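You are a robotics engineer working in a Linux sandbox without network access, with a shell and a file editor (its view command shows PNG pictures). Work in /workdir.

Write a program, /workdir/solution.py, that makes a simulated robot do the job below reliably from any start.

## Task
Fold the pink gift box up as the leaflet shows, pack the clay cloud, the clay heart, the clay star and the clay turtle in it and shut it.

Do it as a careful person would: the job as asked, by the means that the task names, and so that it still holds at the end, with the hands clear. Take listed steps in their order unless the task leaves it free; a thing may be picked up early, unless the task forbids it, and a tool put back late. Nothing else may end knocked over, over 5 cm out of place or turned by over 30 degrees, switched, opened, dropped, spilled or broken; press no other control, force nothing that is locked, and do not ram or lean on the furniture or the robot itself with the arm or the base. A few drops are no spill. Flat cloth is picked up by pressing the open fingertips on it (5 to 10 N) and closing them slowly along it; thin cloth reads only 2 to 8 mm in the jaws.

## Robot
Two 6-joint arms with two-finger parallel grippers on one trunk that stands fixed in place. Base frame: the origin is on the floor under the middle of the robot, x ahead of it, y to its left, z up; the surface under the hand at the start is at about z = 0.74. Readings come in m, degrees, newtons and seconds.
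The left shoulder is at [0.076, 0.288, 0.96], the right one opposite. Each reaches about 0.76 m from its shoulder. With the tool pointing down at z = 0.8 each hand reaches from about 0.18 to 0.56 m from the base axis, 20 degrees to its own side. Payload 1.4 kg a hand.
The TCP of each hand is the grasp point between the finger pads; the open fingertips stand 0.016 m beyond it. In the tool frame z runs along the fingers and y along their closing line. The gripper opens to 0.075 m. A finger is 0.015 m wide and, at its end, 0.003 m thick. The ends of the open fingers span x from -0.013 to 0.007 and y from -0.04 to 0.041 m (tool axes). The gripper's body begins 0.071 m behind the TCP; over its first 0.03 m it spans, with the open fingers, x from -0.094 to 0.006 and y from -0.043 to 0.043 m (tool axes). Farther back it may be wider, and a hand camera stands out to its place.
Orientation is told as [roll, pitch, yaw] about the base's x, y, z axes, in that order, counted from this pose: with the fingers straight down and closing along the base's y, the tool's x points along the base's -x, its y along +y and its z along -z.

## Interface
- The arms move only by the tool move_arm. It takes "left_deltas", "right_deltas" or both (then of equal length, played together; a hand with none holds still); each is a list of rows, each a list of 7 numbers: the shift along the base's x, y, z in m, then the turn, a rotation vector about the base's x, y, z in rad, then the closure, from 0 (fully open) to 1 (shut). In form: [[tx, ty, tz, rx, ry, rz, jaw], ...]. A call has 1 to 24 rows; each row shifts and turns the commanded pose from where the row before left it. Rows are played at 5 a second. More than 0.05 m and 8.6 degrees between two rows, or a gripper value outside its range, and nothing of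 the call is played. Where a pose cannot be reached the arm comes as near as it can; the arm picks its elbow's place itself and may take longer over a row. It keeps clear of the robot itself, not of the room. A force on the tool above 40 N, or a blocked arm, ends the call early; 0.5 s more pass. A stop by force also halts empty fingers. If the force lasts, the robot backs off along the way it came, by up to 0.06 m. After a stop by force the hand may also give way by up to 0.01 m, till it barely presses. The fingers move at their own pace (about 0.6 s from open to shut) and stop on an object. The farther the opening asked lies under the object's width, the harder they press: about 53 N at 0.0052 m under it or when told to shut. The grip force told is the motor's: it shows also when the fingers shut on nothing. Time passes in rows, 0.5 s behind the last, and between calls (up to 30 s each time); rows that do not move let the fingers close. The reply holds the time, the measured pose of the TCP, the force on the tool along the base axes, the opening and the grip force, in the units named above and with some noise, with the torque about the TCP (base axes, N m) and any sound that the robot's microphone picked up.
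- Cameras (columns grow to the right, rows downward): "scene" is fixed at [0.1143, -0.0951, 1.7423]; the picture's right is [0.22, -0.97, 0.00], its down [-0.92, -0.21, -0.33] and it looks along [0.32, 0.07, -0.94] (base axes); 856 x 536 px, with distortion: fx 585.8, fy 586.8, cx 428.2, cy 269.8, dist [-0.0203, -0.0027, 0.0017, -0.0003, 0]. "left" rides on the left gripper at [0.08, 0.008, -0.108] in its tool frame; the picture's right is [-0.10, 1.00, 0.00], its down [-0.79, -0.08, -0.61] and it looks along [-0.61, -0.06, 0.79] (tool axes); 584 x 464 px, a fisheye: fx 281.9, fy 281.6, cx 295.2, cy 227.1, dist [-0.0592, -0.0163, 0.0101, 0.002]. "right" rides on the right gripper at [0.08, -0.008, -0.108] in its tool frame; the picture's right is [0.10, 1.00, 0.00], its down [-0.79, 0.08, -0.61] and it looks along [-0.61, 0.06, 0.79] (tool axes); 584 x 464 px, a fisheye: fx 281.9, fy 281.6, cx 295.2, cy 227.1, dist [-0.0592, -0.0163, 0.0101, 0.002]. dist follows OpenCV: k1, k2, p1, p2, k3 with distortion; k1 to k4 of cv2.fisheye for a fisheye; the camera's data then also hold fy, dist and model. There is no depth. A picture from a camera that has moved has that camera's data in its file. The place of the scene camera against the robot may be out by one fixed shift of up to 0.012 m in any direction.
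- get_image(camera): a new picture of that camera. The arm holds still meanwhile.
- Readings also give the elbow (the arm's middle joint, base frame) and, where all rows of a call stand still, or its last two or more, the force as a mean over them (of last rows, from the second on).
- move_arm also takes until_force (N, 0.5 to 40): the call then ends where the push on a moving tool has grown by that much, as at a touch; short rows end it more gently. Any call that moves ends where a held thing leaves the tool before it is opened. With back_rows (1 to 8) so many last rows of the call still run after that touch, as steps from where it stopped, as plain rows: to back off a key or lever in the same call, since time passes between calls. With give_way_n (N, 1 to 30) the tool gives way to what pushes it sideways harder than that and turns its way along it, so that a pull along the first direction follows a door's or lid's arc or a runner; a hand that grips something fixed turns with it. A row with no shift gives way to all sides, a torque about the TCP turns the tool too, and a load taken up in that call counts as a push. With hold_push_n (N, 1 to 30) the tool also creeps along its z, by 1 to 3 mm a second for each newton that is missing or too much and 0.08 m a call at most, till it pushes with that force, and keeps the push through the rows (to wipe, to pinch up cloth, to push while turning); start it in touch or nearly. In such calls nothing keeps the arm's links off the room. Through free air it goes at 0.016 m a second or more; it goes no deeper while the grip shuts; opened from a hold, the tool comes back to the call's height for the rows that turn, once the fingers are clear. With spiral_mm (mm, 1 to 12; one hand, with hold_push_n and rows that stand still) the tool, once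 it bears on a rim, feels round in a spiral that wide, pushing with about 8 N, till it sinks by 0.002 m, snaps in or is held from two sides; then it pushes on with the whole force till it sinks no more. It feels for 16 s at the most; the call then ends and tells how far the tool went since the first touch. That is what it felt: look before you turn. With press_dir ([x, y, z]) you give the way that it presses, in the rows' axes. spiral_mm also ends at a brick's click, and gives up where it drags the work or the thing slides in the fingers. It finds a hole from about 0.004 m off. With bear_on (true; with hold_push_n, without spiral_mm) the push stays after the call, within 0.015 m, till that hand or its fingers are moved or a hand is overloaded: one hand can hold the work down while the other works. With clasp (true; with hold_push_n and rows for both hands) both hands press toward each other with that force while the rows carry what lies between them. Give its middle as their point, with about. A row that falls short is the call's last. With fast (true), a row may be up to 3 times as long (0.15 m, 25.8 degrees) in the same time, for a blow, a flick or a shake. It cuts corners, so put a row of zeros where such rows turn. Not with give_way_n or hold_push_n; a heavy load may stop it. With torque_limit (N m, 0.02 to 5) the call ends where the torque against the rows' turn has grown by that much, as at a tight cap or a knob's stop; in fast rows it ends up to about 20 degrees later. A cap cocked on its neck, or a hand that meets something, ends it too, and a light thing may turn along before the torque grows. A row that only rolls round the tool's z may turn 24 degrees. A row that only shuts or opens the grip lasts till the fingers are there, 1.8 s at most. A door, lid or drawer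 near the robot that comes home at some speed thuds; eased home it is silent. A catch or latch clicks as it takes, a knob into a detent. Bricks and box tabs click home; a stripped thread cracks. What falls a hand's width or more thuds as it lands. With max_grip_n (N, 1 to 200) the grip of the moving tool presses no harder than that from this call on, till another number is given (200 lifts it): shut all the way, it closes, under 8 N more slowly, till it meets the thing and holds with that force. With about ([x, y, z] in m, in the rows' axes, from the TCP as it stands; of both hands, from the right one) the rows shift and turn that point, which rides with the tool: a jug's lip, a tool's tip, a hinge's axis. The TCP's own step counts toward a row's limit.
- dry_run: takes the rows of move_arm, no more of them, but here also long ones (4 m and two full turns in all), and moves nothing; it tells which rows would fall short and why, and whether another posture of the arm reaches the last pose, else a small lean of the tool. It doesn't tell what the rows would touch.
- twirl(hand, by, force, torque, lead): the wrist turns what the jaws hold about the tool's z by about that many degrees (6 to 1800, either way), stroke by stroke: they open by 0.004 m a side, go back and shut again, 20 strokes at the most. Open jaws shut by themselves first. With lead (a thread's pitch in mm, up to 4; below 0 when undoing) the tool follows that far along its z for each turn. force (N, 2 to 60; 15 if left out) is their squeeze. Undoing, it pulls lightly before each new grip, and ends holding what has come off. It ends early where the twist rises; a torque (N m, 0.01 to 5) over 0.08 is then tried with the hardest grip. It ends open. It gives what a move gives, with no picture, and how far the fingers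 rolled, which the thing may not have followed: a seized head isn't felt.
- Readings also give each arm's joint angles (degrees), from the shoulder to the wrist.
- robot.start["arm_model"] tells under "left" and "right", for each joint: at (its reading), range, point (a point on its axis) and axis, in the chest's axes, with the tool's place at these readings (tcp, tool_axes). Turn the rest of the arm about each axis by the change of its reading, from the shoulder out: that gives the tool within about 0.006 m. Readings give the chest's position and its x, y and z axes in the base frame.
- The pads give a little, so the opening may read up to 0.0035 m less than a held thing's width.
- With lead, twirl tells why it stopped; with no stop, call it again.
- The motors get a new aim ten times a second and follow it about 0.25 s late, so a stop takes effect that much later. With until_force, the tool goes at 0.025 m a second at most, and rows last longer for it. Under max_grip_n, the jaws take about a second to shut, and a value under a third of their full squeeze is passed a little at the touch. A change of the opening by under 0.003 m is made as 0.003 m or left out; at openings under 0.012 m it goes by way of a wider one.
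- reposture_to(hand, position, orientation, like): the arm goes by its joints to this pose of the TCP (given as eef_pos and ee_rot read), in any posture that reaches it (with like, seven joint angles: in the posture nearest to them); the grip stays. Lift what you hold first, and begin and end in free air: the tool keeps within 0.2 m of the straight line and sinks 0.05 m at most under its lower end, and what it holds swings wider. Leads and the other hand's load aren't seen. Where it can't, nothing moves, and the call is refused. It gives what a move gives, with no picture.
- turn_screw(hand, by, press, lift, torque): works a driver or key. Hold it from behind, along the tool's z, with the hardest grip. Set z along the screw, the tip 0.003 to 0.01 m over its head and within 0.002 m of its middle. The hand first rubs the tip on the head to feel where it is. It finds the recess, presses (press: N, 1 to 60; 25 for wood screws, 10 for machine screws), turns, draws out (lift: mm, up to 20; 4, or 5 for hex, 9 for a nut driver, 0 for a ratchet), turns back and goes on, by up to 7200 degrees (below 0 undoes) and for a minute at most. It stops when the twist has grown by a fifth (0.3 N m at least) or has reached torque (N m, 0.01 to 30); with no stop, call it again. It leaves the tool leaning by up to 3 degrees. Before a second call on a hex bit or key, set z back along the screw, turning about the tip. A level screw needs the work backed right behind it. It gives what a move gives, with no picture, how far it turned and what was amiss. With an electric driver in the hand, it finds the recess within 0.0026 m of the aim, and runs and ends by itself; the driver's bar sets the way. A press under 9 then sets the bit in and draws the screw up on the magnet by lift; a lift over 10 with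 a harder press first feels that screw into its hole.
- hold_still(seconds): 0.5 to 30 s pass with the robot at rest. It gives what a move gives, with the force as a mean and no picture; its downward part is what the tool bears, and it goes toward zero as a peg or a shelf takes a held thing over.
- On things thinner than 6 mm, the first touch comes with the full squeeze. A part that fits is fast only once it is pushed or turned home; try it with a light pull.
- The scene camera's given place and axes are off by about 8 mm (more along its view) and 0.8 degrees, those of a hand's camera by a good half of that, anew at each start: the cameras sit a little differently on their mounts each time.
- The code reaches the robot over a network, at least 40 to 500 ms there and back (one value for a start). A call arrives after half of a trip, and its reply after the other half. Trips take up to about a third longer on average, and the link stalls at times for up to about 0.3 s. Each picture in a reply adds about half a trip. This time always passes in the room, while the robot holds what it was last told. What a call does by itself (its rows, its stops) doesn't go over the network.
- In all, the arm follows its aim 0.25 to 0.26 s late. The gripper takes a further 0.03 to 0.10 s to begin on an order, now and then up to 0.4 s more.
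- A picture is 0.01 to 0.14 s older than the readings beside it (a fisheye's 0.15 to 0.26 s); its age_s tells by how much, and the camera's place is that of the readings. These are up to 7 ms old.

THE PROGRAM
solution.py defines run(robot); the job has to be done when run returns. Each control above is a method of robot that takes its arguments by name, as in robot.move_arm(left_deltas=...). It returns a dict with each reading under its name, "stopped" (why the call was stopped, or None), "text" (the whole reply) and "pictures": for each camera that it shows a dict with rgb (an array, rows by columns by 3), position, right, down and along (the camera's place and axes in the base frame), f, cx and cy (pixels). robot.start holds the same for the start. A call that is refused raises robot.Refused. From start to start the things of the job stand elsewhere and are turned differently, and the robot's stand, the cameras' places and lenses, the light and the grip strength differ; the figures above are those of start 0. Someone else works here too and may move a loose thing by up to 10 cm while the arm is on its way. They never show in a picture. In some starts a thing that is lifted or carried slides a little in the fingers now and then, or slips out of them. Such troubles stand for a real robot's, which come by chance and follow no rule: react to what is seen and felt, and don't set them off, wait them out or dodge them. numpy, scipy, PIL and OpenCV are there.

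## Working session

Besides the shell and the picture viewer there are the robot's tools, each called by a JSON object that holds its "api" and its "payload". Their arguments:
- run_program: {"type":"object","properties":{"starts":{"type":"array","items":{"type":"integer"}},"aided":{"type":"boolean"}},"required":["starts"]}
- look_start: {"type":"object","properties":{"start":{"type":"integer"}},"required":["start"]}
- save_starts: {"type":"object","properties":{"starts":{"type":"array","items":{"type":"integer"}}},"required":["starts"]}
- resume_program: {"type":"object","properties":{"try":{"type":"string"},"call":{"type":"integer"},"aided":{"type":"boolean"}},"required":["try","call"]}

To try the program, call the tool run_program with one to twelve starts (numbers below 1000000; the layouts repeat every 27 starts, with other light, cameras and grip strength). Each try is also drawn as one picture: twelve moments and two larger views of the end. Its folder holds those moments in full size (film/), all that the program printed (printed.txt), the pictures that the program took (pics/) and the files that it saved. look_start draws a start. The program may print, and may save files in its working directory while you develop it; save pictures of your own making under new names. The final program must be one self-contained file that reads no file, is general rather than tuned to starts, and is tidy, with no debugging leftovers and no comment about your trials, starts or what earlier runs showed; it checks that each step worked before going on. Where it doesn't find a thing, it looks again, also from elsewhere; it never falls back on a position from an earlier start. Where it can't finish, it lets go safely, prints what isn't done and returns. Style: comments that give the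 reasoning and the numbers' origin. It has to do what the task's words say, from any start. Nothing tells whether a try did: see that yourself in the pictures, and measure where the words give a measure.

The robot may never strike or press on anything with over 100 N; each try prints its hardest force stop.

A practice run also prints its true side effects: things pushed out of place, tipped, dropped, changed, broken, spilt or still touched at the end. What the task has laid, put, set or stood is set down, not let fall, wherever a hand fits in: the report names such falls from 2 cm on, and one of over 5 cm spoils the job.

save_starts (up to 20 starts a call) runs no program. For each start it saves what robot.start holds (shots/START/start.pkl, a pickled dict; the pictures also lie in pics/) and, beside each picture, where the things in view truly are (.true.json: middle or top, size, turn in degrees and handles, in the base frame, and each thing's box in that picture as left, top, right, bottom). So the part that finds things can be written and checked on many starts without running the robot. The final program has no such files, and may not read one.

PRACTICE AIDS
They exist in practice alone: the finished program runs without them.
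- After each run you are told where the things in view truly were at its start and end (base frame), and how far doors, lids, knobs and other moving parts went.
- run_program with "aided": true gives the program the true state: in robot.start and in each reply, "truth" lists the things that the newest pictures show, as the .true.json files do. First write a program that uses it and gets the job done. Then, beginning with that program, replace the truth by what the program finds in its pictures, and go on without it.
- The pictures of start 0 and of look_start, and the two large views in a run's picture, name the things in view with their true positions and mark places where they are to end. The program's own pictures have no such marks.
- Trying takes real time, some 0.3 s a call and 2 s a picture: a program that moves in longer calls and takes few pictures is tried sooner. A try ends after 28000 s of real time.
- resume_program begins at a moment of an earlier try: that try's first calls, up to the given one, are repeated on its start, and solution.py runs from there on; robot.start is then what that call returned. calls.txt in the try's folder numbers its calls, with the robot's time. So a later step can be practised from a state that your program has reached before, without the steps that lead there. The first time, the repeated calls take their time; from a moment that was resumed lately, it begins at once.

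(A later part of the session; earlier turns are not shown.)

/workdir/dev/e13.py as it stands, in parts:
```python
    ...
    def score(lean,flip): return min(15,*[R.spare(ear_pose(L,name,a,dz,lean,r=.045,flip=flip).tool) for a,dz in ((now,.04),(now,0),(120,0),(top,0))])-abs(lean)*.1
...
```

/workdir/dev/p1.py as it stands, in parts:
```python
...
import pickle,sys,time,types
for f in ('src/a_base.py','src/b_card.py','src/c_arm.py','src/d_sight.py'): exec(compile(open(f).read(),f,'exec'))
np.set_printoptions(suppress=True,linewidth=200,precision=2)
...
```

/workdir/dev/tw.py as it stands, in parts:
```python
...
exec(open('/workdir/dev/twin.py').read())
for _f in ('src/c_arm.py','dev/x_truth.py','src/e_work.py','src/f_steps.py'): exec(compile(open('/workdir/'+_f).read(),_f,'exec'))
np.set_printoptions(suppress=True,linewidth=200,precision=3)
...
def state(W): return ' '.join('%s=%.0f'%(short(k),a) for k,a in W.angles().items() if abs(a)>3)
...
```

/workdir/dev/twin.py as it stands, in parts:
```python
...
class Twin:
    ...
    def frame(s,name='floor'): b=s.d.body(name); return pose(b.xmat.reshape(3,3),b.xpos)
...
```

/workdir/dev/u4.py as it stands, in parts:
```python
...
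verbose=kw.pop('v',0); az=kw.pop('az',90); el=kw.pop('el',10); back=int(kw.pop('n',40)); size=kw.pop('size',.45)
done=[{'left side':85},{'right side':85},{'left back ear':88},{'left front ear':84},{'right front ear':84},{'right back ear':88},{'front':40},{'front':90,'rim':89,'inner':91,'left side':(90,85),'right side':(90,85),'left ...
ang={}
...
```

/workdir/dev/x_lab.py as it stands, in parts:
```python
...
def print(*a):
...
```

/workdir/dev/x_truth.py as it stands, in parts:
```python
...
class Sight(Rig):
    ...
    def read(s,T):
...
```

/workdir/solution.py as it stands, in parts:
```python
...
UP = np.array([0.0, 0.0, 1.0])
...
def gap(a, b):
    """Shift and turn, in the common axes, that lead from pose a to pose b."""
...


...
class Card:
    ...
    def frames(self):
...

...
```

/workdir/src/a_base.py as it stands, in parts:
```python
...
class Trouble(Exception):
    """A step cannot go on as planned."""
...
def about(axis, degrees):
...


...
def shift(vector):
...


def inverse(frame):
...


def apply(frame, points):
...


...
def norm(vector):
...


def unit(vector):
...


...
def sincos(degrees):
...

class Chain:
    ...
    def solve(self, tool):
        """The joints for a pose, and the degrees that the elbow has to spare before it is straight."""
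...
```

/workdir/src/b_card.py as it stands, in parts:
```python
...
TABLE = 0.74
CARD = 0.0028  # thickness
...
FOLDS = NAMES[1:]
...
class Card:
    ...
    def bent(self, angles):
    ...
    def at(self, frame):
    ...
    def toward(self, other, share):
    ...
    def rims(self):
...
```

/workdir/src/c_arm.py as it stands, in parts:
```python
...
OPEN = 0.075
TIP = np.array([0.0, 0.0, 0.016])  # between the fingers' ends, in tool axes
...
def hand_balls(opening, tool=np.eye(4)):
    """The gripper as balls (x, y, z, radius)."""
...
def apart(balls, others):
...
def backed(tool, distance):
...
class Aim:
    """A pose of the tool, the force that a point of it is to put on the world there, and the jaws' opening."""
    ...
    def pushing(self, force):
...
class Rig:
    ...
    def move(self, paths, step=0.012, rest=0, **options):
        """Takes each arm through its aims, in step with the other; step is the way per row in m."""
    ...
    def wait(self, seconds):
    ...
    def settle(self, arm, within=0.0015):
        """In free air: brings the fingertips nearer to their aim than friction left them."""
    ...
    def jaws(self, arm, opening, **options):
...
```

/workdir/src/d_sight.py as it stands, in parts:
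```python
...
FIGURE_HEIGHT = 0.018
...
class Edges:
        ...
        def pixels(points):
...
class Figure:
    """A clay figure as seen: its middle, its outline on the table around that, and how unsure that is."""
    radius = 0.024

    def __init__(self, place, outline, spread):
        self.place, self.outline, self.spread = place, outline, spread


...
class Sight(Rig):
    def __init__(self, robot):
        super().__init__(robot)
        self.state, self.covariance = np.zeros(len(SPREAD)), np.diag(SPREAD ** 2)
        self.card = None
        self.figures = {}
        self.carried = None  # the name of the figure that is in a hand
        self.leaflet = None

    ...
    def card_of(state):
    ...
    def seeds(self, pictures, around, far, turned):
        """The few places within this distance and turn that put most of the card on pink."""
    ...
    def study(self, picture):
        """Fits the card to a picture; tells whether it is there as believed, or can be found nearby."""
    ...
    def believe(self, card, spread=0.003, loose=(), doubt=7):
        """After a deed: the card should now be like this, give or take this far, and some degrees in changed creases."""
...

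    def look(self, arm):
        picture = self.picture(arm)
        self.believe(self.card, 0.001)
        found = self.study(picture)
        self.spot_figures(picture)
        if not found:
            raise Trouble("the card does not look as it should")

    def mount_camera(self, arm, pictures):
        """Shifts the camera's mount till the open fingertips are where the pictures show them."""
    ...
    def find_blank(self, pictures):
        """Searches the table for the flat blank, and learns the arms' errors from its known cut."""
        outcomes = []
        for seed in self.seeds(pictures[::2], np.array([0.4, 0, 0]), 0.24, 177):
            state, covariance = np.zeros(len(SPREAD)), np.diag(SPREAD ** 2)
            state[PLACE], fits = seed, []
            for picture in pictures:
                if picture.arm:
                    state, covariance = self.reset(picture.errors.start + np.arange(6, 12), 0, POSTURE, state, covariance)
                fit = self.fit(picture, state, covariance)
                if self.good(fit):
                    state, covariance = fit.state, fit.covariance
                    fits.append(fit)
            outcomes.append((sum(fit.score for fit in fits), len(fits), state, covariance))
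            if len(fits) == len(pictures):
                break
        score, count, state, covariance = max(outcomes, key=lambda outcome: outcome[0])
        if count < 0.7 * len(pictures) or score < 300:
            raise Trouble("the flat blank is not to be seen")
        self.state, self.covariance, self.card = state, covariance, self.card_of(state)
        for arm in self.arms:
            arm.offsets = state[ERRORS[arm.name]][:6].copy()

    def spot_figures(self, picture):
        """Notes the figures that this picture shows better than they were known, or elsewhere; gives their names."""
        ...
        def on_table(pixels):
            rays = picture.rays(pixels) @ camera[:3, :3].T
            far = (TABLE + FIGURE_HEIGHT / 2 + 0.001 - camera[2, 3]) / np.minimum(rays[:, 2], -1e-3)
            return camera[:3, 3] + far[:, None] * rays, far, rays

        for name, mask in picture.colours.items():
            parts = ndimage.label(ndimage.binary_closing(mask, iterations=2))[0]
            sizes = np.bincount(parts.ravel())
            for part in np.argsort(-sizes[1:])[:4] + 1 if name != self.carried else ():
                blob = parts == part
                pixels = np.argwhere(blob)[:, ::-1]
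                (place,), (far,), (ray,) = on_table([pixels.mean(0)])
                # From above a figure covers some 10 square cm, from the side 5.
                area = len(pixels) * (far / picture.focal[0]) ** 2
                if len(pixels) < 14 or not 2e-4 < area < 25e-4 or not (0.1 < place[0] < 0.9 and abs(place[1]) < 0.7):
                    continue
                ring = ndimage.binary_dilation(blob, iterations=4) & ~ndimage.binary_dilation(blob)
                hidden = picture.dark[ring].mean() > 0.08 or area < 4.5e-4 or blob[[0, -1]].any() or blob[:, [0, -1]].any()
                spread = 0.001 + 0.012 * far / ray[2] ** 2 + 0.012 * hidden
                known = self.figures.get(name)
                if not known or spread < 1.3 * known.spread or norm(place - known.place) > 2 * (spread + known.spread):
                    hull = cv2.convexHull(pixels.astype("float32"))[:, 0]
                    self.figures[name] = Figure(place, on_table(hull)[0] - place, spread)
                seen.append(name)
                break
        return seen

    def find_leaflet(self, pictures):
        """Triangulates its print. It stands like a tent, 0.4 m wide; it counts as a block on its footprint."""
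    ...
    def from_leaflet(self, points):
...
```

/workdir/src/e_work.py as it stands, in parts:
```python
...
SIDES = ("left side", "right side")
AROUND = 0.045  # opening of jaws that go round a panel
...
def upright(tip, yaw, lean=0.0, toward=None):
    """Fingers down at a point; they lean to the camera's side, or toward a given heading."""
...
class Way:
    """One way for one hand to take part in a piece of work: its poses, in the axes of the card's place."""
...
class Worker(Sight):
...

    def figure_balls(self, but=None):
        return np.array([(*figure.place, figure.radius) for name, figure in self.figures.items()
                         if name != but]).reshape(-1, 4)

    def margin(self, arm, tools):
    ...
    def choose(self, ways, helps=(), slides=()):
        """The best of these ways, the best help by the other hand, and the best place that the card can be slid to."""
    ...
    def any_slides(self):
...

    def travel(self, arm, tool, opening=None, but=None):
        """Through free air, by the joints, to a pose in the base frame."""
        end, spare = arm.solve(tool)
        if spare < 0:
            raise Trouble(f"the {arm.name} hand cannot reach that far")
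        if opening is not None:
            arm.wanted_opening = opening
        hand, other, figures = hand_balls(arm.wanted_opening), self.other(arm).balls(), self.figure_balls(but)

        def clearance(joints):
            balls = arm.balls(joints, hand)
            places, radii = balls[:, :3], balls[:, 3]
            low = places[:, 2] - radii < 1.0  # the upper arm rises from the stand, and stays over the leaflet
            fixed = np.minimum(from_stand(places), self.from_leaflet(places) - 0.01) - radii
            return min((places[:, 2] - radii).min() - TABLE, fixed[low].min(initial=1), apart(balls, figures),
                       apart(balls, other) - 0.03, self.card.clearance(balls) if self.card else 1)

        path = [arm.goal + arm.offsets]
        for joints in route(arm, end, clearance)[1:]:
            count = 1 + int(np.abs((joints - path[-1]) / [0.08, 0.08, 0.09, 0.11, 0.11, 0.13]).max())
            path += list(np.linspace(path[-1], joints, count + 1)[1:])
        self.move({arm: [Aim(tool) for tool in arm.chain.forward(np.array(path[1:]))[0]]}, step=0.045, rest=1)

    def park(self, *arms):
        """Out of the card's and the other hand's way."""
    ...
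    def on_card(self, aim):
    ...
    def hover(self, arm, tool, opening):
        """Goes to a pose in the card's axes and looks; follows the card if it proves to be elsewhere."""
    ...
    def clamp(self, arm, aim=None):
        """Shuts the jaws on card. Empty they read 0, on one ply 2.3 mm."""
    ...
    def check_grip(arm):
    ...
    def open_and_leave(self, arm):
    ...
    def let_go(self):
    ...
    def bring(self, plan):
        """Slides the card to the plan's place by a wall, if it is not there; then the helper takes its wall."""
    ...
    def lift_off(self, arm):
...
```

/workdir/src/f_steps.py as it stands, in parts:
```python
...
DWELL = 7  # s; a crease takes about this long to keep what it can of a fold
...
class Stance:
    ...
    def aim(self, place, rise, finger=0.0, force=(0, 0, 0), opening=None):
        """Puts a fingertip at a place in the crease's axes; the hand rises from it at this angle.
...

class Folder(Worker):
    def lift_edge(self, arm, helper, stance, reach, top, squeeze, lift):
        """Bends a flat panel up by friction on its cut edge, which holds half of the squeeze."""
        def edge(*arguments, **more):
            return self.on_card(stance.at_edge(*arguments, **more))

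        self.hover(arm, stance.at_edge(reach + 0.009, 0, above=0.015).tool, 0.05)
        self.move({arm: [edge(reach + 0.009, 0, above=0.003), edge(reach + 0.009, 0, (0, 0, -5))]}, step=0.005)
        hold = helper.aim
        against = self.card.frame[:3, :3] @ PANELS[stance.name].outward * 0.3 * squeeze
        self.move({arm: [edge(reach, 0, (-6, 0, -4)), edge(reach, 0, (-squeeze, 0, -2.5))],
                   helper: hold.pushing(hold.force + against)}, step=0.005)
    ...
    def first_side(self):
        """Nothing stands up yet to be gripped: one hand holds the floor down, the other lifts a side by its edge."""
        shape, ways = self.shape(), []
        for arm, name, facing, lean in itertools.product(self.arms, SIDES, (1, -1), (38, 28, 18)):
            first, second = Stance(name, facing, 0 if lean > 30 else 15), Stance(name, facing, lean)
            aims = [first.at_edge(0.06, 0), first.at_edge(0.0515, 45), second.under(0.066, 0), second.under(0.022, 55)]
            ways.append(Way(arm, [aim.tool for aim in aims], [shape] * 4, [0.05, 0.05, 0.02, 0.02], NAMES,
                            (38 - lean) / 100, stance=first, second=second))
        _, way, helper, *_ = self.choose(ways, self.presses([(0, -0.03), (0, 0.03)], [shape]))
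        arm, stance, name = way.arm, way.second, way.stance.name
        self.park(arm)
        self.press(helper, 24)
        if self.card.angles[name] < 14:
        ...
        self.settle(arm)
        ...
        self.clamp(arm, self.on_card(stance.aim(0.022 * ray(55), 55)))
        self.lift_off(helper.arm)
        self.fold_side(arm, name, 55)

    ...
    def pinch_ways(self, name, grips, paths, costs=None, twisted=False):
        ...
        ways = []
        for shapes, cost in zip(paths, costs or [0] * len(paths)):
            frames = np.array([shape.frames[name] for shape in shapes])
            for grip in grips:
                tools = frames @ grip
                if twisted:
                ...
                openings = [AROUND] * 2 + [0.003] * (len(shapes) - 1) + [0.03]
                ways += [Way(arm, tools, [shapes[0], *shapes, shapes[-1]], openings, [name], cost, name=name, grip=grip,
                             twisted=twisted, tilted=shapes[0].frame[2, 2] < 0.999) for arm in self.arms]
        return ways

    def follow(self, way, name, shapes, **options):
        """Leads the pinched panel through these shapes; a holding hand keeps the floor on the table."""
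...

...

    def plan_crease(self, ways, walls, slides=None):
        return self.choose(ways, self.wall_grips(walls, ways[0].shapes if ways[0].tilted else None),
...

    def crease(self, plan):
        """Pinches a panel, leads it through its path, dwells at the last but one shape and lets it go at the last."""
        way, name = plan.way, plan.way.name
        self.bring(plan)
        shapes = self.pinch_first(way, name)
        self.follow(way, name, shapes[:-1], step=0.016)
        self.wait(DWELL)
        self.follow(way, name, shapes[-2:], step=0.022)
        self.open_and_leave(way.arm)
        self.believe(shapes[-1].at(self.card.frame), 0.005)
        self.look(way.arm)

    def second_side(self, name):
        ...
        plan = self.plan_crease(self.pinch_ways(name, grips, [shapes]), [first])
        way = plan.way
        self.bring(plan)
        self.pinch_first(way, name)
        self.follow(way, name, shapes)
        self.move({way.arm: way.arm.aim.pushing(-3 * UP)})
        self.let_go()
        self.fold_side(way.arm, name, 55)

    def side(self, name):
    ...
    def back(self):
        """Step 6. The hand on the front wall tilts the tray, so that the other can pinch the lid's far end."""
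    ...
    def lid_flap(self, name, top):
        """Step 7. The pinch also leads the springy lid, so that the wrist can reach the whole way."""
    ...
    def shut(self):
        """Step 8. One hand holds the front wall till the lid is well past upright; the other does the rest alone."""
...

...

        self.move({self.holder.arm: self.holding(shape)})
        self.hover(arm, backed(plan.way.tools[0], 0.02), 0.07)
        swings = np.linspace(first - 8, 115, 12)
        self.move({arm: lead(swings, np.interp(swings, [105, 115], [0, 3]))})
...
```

View /workdir/pics/a.jpg

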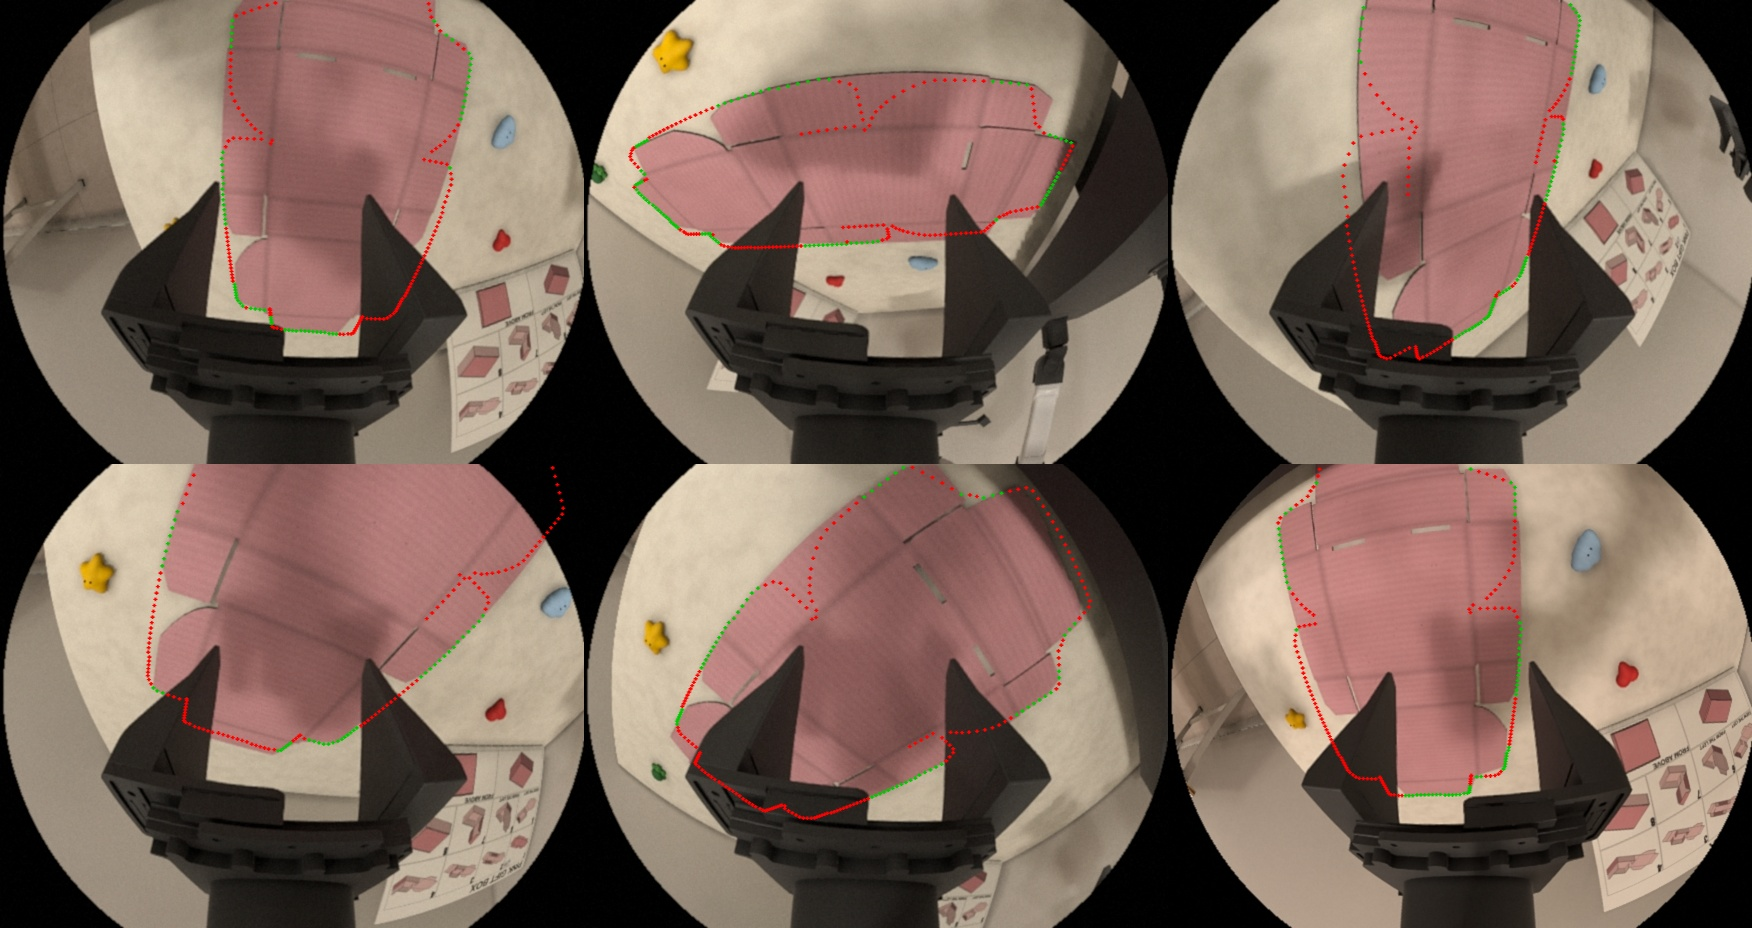

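```bash
cd /workdir; python - <<'E'
import re
p='src/d_sight.py'; s=open(p).read()
s=s.replace('''        outcomes = []
        for seed in self.seeds(pictures[::2], np.array([0.4, 0, 0]), 0.24, 177):
''','''        outcomes, seeds = [], []
        for x, y, heading in self.seeds(pictures[:3], np.array([0.4, 0, 0]), 0.24, 177):
            # Turned end for end about a point 0.07 m toward the lid, the blank covers nearly the same ground.
            seeds += [(x, y, heading), (x + 0.14 * np.cos(heading), y + 0.14 * np.sin(heading), heading + np.pi)]
        for seed in seeds:
''')
s=s.replace('''        self.state, self.covariance, self.card = state, covariance, self.card_of(state)
''','''        state[2] = (state[2] + np.pi) % (2 * np.pi) - np.pi
        self.state, self.covariance, self.card = state, covariance, self.card_of(state)
''')
s=s.replace('''        self.carried = None  # the name of the figure that is in a hand
''','''        self.taken = set()  # names of the figures that are in a hand or packed, and not looked for
''')
s=s.replace("if name != self.carried else ():","if name not in self.taken else ():")
s=s.replace('''                    hull = cv2.convexHull(pixels.astype("float32"))[:, 0]
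                    self.figures[name] = Figure(place, on_table(hull)[0] - place, spread)
''','''                    self.figures[name] = Figure(place, on_table(pixels)[0] - place, spread)
''')
s=s.replace('''    """A clay figure as seen: its middle, its outline on the table around that, and how unsure that is."""
    radius = 0.024

    def __init__(self, place, outline, spread):
        self.place, self.outline, self.spread = place, outline, spread
''','''    """A clay figure as seen: its middle, the ground that it covers around that, and how unsure its place is."""
    radius = 0.024

    def __init__(self, place, ground, spread):
        self.place, self.ground, self.spread = place, ground, spread

    def awkwardness(self, yaw):
        """For jaws that close across this yaw: it is best to take it where it is narrow and its flanks are parallel."""
        along, across = (self.ground @ about(UP, yaw))[:, :2].T
        widths = [np.ptp(across[np.abs(along - middle) < 0.004]) if (np.abs(along - middle) < 0.004).any() else 0
                  for middle in (-0.005, 0.005)]
        return (max(widths) + abs(widths[0] - widths[1])) / 0.1
''')
s=s.replace('''        found = self.study(picture)
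        self.spot_figures(picture)
        if not found:
            raise Trouble("the card does not look as it should")
''','''        found, seen = self.study(picture), self.spot_figures(picture)
        if strict and not found:
            raise Trouble("the card does not look as it should")
        return seen
''').replace("    def look(self, arm):\n","    def look(self, arm, strict=True):\n        \"\"\"Looks with a hand's camera, or with the scene's; gives the names of the figures seen.\"\"\"\n")
open(p,'w').write(s)

p='src/e_work.py'; s=open(p).read()
s=s.replace('''    def figure_balls(self, but=None):
        return np.array([(*figure.place, figure.radius) for name, figure in self.figures.items()
                         if name != but]).reshape(-1, 4)
''','''    def figure_balls(self, but=None):
        return np.array([(*figure.place, figure.radius) for name, figure in self.figures.items()
                         if name != but and name not in self.taken]).reshape(-1, 4)
''')
s=s.replace('''    def travel(self, arm, tool, opening=None, but=None):
        """Through free air, by the joints, to a pose in the base frame."""''','''    def travel(self, arm, tool, opening=None, load=()):
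        """Through free air, by the joints, to a pose in the base frame; load is what the hand holds, as balls."""''')
s=s.replace('''        hand, other, figures = hand_balls(arm.wanted_opening), self.other(arm).balls(), self.figure_balls(but)
''','''        hand = np.vstack([hand_balls(arm.wanted_opening), *load])
        other, figures = self.other(arm).balls(), self.figure_balls()
''')
s=s.replace('''        path = [arm.goal + arm.offsets]
        for joints in route''','''        if clearance(end) < -0.025:
            raise Trouble(f"there is no room for the {arm.name} hand")
        path = [arm.goal + arm.offsets]
        for joints in route''')
open(p,'w').write(s)

p='src/f_steps.py'; s=open(p).read()
a=s.index('    def follow(self'); b=s.index('    def plan_crease')
s=s[:a]+'''    def follow(self, way, shapes, **options):
        """Leads the pinched panel through these shapes; the holding hand keeps the floor on the table."""
        fine = [a.toward(b, share) for a, b in zip(shapes, shapes[1:]) for share in (0.25, 0.5, 0.75, 1)]
        self.move({way.arm: [self.on_card(shape.frames[way.name] @ way.grip) for shape in fine],
                   self.holder.arm: [self.holding(shape) for shape in fine]}, **options)
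        self.check_grip(way.arm)

    def note_hold(self):
        """A look may have shifted the card as believed; the holding hand is not to drag it after."""
        self.holder.actual = inverse(self.card.frames[self.holder.wall]) @ self.holder.arm.aim.tool

    def holding(self, shape):
        down = 3 * (shape.frame[2, 2] > 0.999)
        return self.on_card(Aim(shape.frames[self.holder.wall] @ self.holder.actual, -down * UP))

    def pinch_first(self, way):
        """Takes a panel between the fingers; gives the shapes that it is to go through from there."""
        arm, shape = way.arm, self.shape()
        self.hover(arm, way.tools[0], OPEN if way.tilted else AROUND)
        self.note_hold()
        # A panel that lies on the table is got at by tilting the card with the holding hand.
        self.move({self.holder.arm: [self.holding(shape.toward(way.shapes[0], share) if way.tilted else self.shape())
                                     for share in (0.25, 0.5, 0.75, 1)]})
        self.move({arm: [self.on_card(tool) for tool in way.tools[:2]]})
        self.settle(arm, 0.003)
        self.clamp(arm, self.on_card(way.tools[1 + way.twisted]))
        return way.shapes[1 + way.twisted:-1]

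'''+s[b:]
s=s.replace('''        way, name = plan.way, plan.way.name
        self.bring(plan)
        shapes = self.pinch_first(way, name)
        self.follow(way, name, shapes[:-1], step=0.016)
        self.wait(DWELL)
        self.follow(way, name, shapes[-2:], step=0.022)
''','''        way = plan.way
        self.bring(plan)
        shapes = self.pinch_first(way)
        self.follow(way, shapes[:-1], step=0.016)
        self.wait(DWELL)
        self.follow(way, shapes[-2:], step=0.022)
''')
s=s.replace('''        self.pinch_first(way, name)
        self.follow(way, name, shapes)
''','''        self.follow(way, self.pinch_first(way))
''')
s=s.replace('''        self.move({self.holder.arm: self.holding(shape)})
        self.hover(arm, backed(plan.way.tools[0], 0.02), 0.07)
''','''        self.move({self.holder.arm: self.holder.arm.aim.pushing(-3 * UP)})
        self.hover(arm, backed(plan.way.tools[0], 0.02), 0.07)
''')
s=s.replace("self.believe(shapes[-1].at(self.card.frame), 0.005)\n","self.believe(self.card.bent(way.result), 0.005)\n")
s=s.replace('''                ways += [Way(arm, tools, [shapes[0], *shapes, shapes[-1]], openings, [name], cost, name=name, grip=grip,
                             twisted=twisted, tilted=shapes[0].frame[2, 2] < 0.999) for arm in self.arms]''','''                ways += [Way(arm, tools, [shapes[0], *shapes, shapes[-1]], openings, [name], cost, name=name, grip=grip,
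                             twisted=twisted, tilted=shapes[0].frame[2, 2] < 0.999, result=result) for arm in self.arms]''')
s=s.replace('''            frames = np.array([shape.frames[name] for shape in shapes])
''','''            frames = np.array([shape.frames[name] for shape in shapes])
            result = {fold: angle for fold, angle in shapes[-1].angles.items() if angle != self.card.angles[fold]}
''')
open(p,'w').write(s)
E
cat > src/g_job.py <<'E'


# ---------------------------------------------------------------------------
# The figures, and the job as a whole
# ---------------------------------------------------------------------------
FIGURES = ("cloud", "heart", "star", "turtle")
YAWS = np.arange(0, 360, 15)
LOAD = [(0, 0, 0.004, 0.015)]  # a figure between the fingers, as a ball
WALLS = np.array([0.07, 0.072])  # half the room inside the box


class Packer(Folder):
    def best_pose(self, arm, name, places, yaws, lean, opening, costs):
        """Of these poses with the fingertips just over the table, the best one, and its score."""
        # A leaning finger's lowest corner lies 6 mm to the camera's side.
        tools = upright(places * [1, 1, 0] + (TABLE + 0.003 + 0.006 * sincos(lean)[0]) * UP, yaws, lean)
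        margins = np.minimum(self.margin(arm, tools), self.margin(arm, shift(0.05 * UP) @ tools) + 0.2)
        hand, figures, best = hand_balls(opening), self.figure_balls(name), (-np.inf, None)
        for index in np.argsort(np.where(margins > 0, costs - margins, np.inf))[:200]:
            if margins[index] <= 0 or margins[index] - costs[index] <= best[0]:
                break
            balls = arm.balls(arm.solve(tools[index])[0], hand)
            margin = min(margins[index], apart(balls, figures) / 0.008 + 0.5,
                         self.card.clearance(balls[balls[:, 2] > TABLE + 0.018]) / 0.012)
            if margin > 0 and margin - costs[index] > best[0]:
                best = margin - costs[index], tools[index]
        return best

    def plan_carry(self, name, spots, costs, arms):
        """A hand, a grasp, and where it sets the figure down; it leans alike both times, so the figure lands flat."""
        figure, plans = self.figures[name], []
        awkward = np.array([figure.awkwardness(yaw) for yaw in YAWS])
        places, yaws = np.repeat(spots, len(YAWS[::2]), 0), np.tile(YAWS[::2], len(spots))
        for arm, lean in itertools.product(arms, (0, 12, 24, 36, 48)):
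            turns = np.abs((YAWS - np.degrees(np.arctan2(*-arm.tool[1::-1, 0])) + 180) % 360 - 180) / 900
            first, grasp = self.best_pose(arm, name, np.tile(figure.place, (len(YAWS), 1)), YAWS, lean, 0.07,
                                          awkward + turns + self.fickle * self.chance.random(len(YAWS)))
            if grasp is not None:
                second, down = self.best_pose(arm, name, places, yaws, lean, 0.048, np.repeat(costs, len(YAWS[::2])))
                if down is not None:
                    plans.append((first + second - lean / 120, arm, grasp, down))
        if not plans:
            raise Trouble(f"no way to carry the {name}")
        return max(plans, key=lambda plan: plan[0])[1:]

    def carry(self, name, targets):
        """Takes a figure to the best of the spots that targets() gives with their costs."""
        arm, grasp, down = self.plan_carry(name, *targets(), self.arms)
        self.park(self.other(arm))
        for _ in range(4):
            self.travel(arm, shift(0.05 * UP) @ grasp, 0.07)
            self.figures[name].spread = 0.05
            if name not in self.look(arm, strict=False):
                raise Trouble(f"the {name} is not where it was seen")
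            arm, grasp, down = self.plan_carry(name, *targets(), [arm])
            if norm(gap(shift(0.05 * UP) @ grasp, arm.tool) * [1, 1, 1, 0.03, 0.03, 0.03]) < 0.03:
                break
        self.move({arm: [Aim(shift(height * UP) @ grasp) for height in (0.03, 0)]})
        self.settle(arm, 0.003)
        self.taken.add(name)
        try:
            # Soft things keep a dent from 7 N on.
            self.jaws(arm, 0, max_grip_n=5)
            self.wait(0.7)
            self.check_figure(arm, name)
            self.move({arm: Aim(shift(0.03 * UP) @ grasp)})
            inside = self.in_box(down[:3, 3])
            self.travel(arm, shift((0.07 if inside else 0.03) * UP) @ down, load=LOAD)
            self.check_figure(arm, name)
            self.move({arm: [Aim(shift(height * UP) @ down) for height in (0.012, CARD * inside)]}, step=0.01, rest=1)
            self.settle(arm, 0.002)
            self.jaws(arm, min(OPEN, arm.opening + 0.014))
        finally:
            self.taken.discard(name)
            self.figures[name].place[:2], self.figures[name].spread = apply(arm.tool, TIP)[:2], 0.05
        self.move({arm: [Aim(shift(height * UP) @ down) for height in (0.025, 0.05)]})
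        self.look(arm, strict=False)

    @staticmethod
    def check_figure(arm, name):
        if not 0.012 < arm.opening < 0.06:
            raise Trouble(f"the {name} is not in the {arm.name} hand")

    def in_box(self, place):
        return self.locked and (np.abs(apply(inverse(self.card.frame), place)[:2]) < WALLS).all()

    def put_aside(self, name):
        """The card needs the whole middle of the table. A hand takes the figure as far to the left as it can."""
        def targets():
            spots = np.array(list(itertools.product(np.arange(0.24, 0.5, 0.025), np.arange(
                self.left_end, self.figures[name].place[1] + 0.03, -0.025), [TABLE + FIGURE_HEIGHT / 2]))).reshape(-1, 3)
            others = cdist(spots, self.figure_balls(name)[:, :3]).min(1, initial=1)
            card = np.array([self.card.clearance(np.array([[*spot, 0]])) for spot in spots])
            spots = spots[(others > 0.07) & (card > 0.045) & (self.from_leaflet(spots) > 0.08)]
            if not len(spots):
                raise Trouble(f"no free place for the {name}")
            return spots, 6 * (self.left_end - spots[:, 1]) + spots[:, 0]

        self.carry(name, targets)

    def pack(self, name):
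        shape = self.shape()
        corners = np.array([(x, y, FIGURE_HEIGHT / 2) for x in (-0.028, 0.03) for y in (-0.031, 0.031)])
        if not any(self.in_box(figure.place) for figure in self.figures.values()):
            arm = self.arms[int(self.figures[name].place[1] < 0)]
            ways = [Way(arm, upright(np.array([[0, -0.03, 0.01], [0, 0.03, 0.01], [0, 0, 0.09]]), yaw, lean), [shape] * 3,
                        0.045, ["floor"]) for yaw in range(0, 360, 30) for lean in (0, 12)]
            self.bring(self.choose(ways, slides=self.any_slides()))
        self.let_go()

        def targets():
            spots = np.array([corner + [x, y, 0] for corner in corners for x in (-0.007, 0, 0.007) for y in (-0.007, 0, 0.007)])
            spots = apply(self.card.frame, spots)
            others = cdist(spots, self.figure_balls(name)[:, :3]).min(1, initial=1)
            # The corners far from the hand are filled first, and well out, so that room is left for the rest.
            costs = 2 * (spots - self.card.frame[:3, 3]) @ unit(self.figures[name].place - self.card.frame[:3, 3]) \
                - 12 * norm((spots - self.card.frame[:3, 3])[:, :2]) + 40 * np.maximum(0, 0.055 - others)
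            return spots[others > 0.04], costs[others > 0.04]

        self.carry(name, targets)


class Job(Packer):
    def __init__(self, robot):
        super().__init__(robot)
        self.left_end = None  # as far to the left as the table is known to go

    def views(self, arm):
        """Poses from which a hand sees the table from several sides, and then whatever stands at its back."""
        s = arm.side
        return [upright([0.4, 0.12 * s, 0.93], 0, 20), upright([0.38, 0.13 * s, 0.85], -65 * s, 20),
                upright([0.4, 0.08 * s, 0.86], 0, 35, 90 * s), upright([0.4, 0.05 * s, 0.86], -20 * s, 0),
                upright([0.42, 0.08 * s, 0.98], 12 * s, 52), upright([0.42, 0.3 * s, 0.98], -8 * s, 52)]

    def survey(self):
        """Finds blank, figures and leaflet. The blank's known cut also shows how the arms' readings err."""
        self.park(*self.arms)
        pictures = [self.picture(None)]
        for arm in self.arms:
            for tool in self.views(arm):
                self.travel(arm, tool, OPEN)
                pictures.append(self.picture(arm))
            self.park(arm)
            self.mount_camera(arm, [picture for picture in pictures if picture.arm is arm])
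        self.find_blank(pictures[:2] + pictures[7:] + pictures[2:7])
        for picture in pictures:
            self.spot_figures(picture)
        self.find_leaflet(pictures)
        seen = [figure.place[1] for figure in self.figures.values()] + [self.card.rims()[:, 1].max() - 0.03]
        if self.leaflet:
            axes, ((foot, low), (_, high)) = self.leaflet
            seen.append((np.array([[foot, low + 0.06], [foot, high - 0.06]]) @ axes)[:, 1].max())
        self.left_end = min(0.41, max(seen))

    def look_round(self):
        """After trouble: the card from the scene's camera and from both hands, and the figures anew."""
        self.park(*self.arms)
        for figure in self.figures.values():
            figure.spread = 0.05
        self.look(None, strict=False)
        for arm in self.arms:
            for lean, yaw in ((25, -45), (10, -20)):
                with contextlib.suppress(Trouble):
                    self.travel(arm, upright(self.card.frame[:3, 3] + [-0.03, 0.09 * arm.side, 0.2], yaw * arm.side, lean), OPEN)
                    self.look(arm)
                    break
            self.park(arm)

    def withdraw(self):
        """Takes the load off both hands, lowers a figure to what is under it, and lets everything go."""
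        self.holder = None
        for arm in self.arms:
            with contextlib.suppress(Trouble):
                self.move({arm: Aim(arm.tool, opening=arm.wanted_opening)})
                height = apply(arm.tool, TIP)[2] - TABLE
                if arm.wanted_opening == 0 and arm.opening > 0.018:
                    self.move({arm: Aim(shift((0.006 - height) * UP) @ arm.tool)})
                if self.card and self.card.clearance(arm.balls()) < 0.012 or height < 0.025:
                    self.open_and_leave(arm)

    def next_step(self):
        """What the card and the figures call for next, in the leaflet's order: its name, the deed, and its creases."""
        if self.card is None:
            return "finding the things", self.survey, []
        angles = self.card.angles
        if not self.taken and len(self.figures) < len(FIGURES):
            return "finding the figures", self.look_round, []
        if max(angles.values()) < 10:
            for name in sorted(self.figures, key=lambda name: -self.figures[name].place[1]):
                if self.figures[name].place[1] < self.left_end - 0.12:
                    return f"putting the {name} aside", lambda: self.put_aside(name), []
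        if not self.locked:
            low, high = sorted(SIDES, key=angles.get)
            if angles[high] < 45:
                return "raising the first side", self.first_side, SIDES
            if angles[low] < 68:
                name = low if angles[high] >= 68 else high
                return f"raising the {name}", lambda: self.side(name), SIDES
            ears = [name for name in FOLDS if name.endswith("ear") and angles[name] < (77 if "back" in name else 66)]
            if ears:
                return f"folding {len(ears)} ears", lambda: self.ears(ears), ears
            if angles["front"] < 20:
                return "raising the front", self.raise_front, ["front"]
            return "rolling the front over", self.front, ["front", "rim", "inner"]
        if not self.taken:
            if angles["back"] < 30:
                return "raising the back", self.back, ["back"]
            for name, least, top in (("left wing", 72, 143), ("right wing", 72, 143), ("flap", 76, 152)):
                if angles[name] < least:
                    return f"bending the {name}", lambda: self.lid_flap(name, top), [name]
            for name in sorted(self.figures, key=lambda name: self.figures[name].place[1]):
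                if not self.in_box(self.figures[name].place):
                    return f"packing the {name}", lambda: self.pack(name), []
            self.taken = set(FIGURES)
        if angles["back"] + angles["lid"] < 172:
            return "shutting the lid", self.shut, ["back", "lid"]
        return None

    def work(self):
        """Does the job; gives the step that could not be done, if any."""
        tries = collections.Counter()
        while step := self.next_step():
            name, deed, creases = step
            if tries[name] == 5:
                return name
            self.fickle = 0.12 * tries[name]
            tries[name] += 1
            try:
                deed()
            except Trouble as trouble:
                print(f"Trouble in {name}: {trouble}")
                self.withdraw()
                if self.card:
                    self.believe(self.card, 0.02, creases, 30)
                    with contextlib.suppress(Trouble):
                        self.look_round()
        return None


def run(robot):
    job = Job(robot)
    undone = job.work()
    job.withdraw()
    with contextlib.suppress(Trouble):
        job.park(*job.arms)
    print(f"Not done: {undone}, and what follows it." if undone else "The box is folded, packed and shut.")
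E
python - <<'E'
p='/workdir/src/f_steps.py'; s=open(p).read()
s=s.replace('''class Folder(Worker):
''','''class Folder(Worker):
    locked = False  # whether the inner wall's tabs have clicked into the floor

''')
s=s.replace('''        self.lift_off(helper.arm)
        self.believe(self.card.bent({name: 89''','''        self.locked = True
        self.lift_off(helper.arm)
        self.believe(self.card.bent({name: 89''')
open(p,'w').write(s)
E
ls runs/037_start0 runs/037_start0/pics | head -20; python - <<'E'
import pickle
L=pickle.load(open('/workdir/runs/037_start0/log.pkl','rb')); print(L[0]['truth'][:3]); print([ (t['name']) for t in L[0]['truth']]); print({k:v for k,v in L[0]['pic'].items() if k!='rgb'})
E
```

```text
runs/037_start0:
calls.txt
film
film.png
log.pkl
log.txt
pics
printed.txt
solution.py

runs/037_start0/pics:
000_left.json
000_left.png
000_right.json
000_right.png
000_scene.json
000_scene.png
003_right.json
003_right.png
006_right.json
[{'name': 'pink gift box', 'centre': [0.353, -0.079, 0.741], 'size': [0.153, 0.163, 0.003], 'yaw': -87.0, 'tilt': 0, 'foot_top_z': [0.74, 0.743]}, {'name': 'clay cloud', 'centre': [0.467, 0.232, 0.749], 'size': [0.053, 0.031, 0.018], 'yaw': -117.0, 'tilt': 0, 'foot_top_z': [0.74, 0.758]}, {'name': 'pink gift box inside', 'top': [0.354, -0.079, 0.743], 'size': [0.126, 0.126], 'yaw': -87.0}]
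['pink gift box', 'clay cloud', 'pink gift box inside', 'clay heart', 'clay star', 'clay turtle', 'pink gift box right side', 'pink gift box right back ear', 'pink gift box back wall', 'pink gift box right front ear', 'pink gift box front wall', 'pink gift box wall top', 'pink gift box left side', 'pink gift box inner wall', 'pink gift box left back ear', 'pink gift box left front ear']
{'position': array([ 0.276 , -0.1388,  1.015 ]), 'right': array([-0.1529,  0.9882, -0.0043]), 'down': array([0.7799, 0.1234, 0.6137]), 'along': array([ 0.607 ,  0.0905, -0.7895]), 'f': 281.9, 'cx': 295.2, 'cy': 227.1, 'fy': 281.6, 'dist': array([-0.0592, -0.0163,  0.0101,  0.002 ]), 'model': 'fisheye', 'age_s': 0.183}
```

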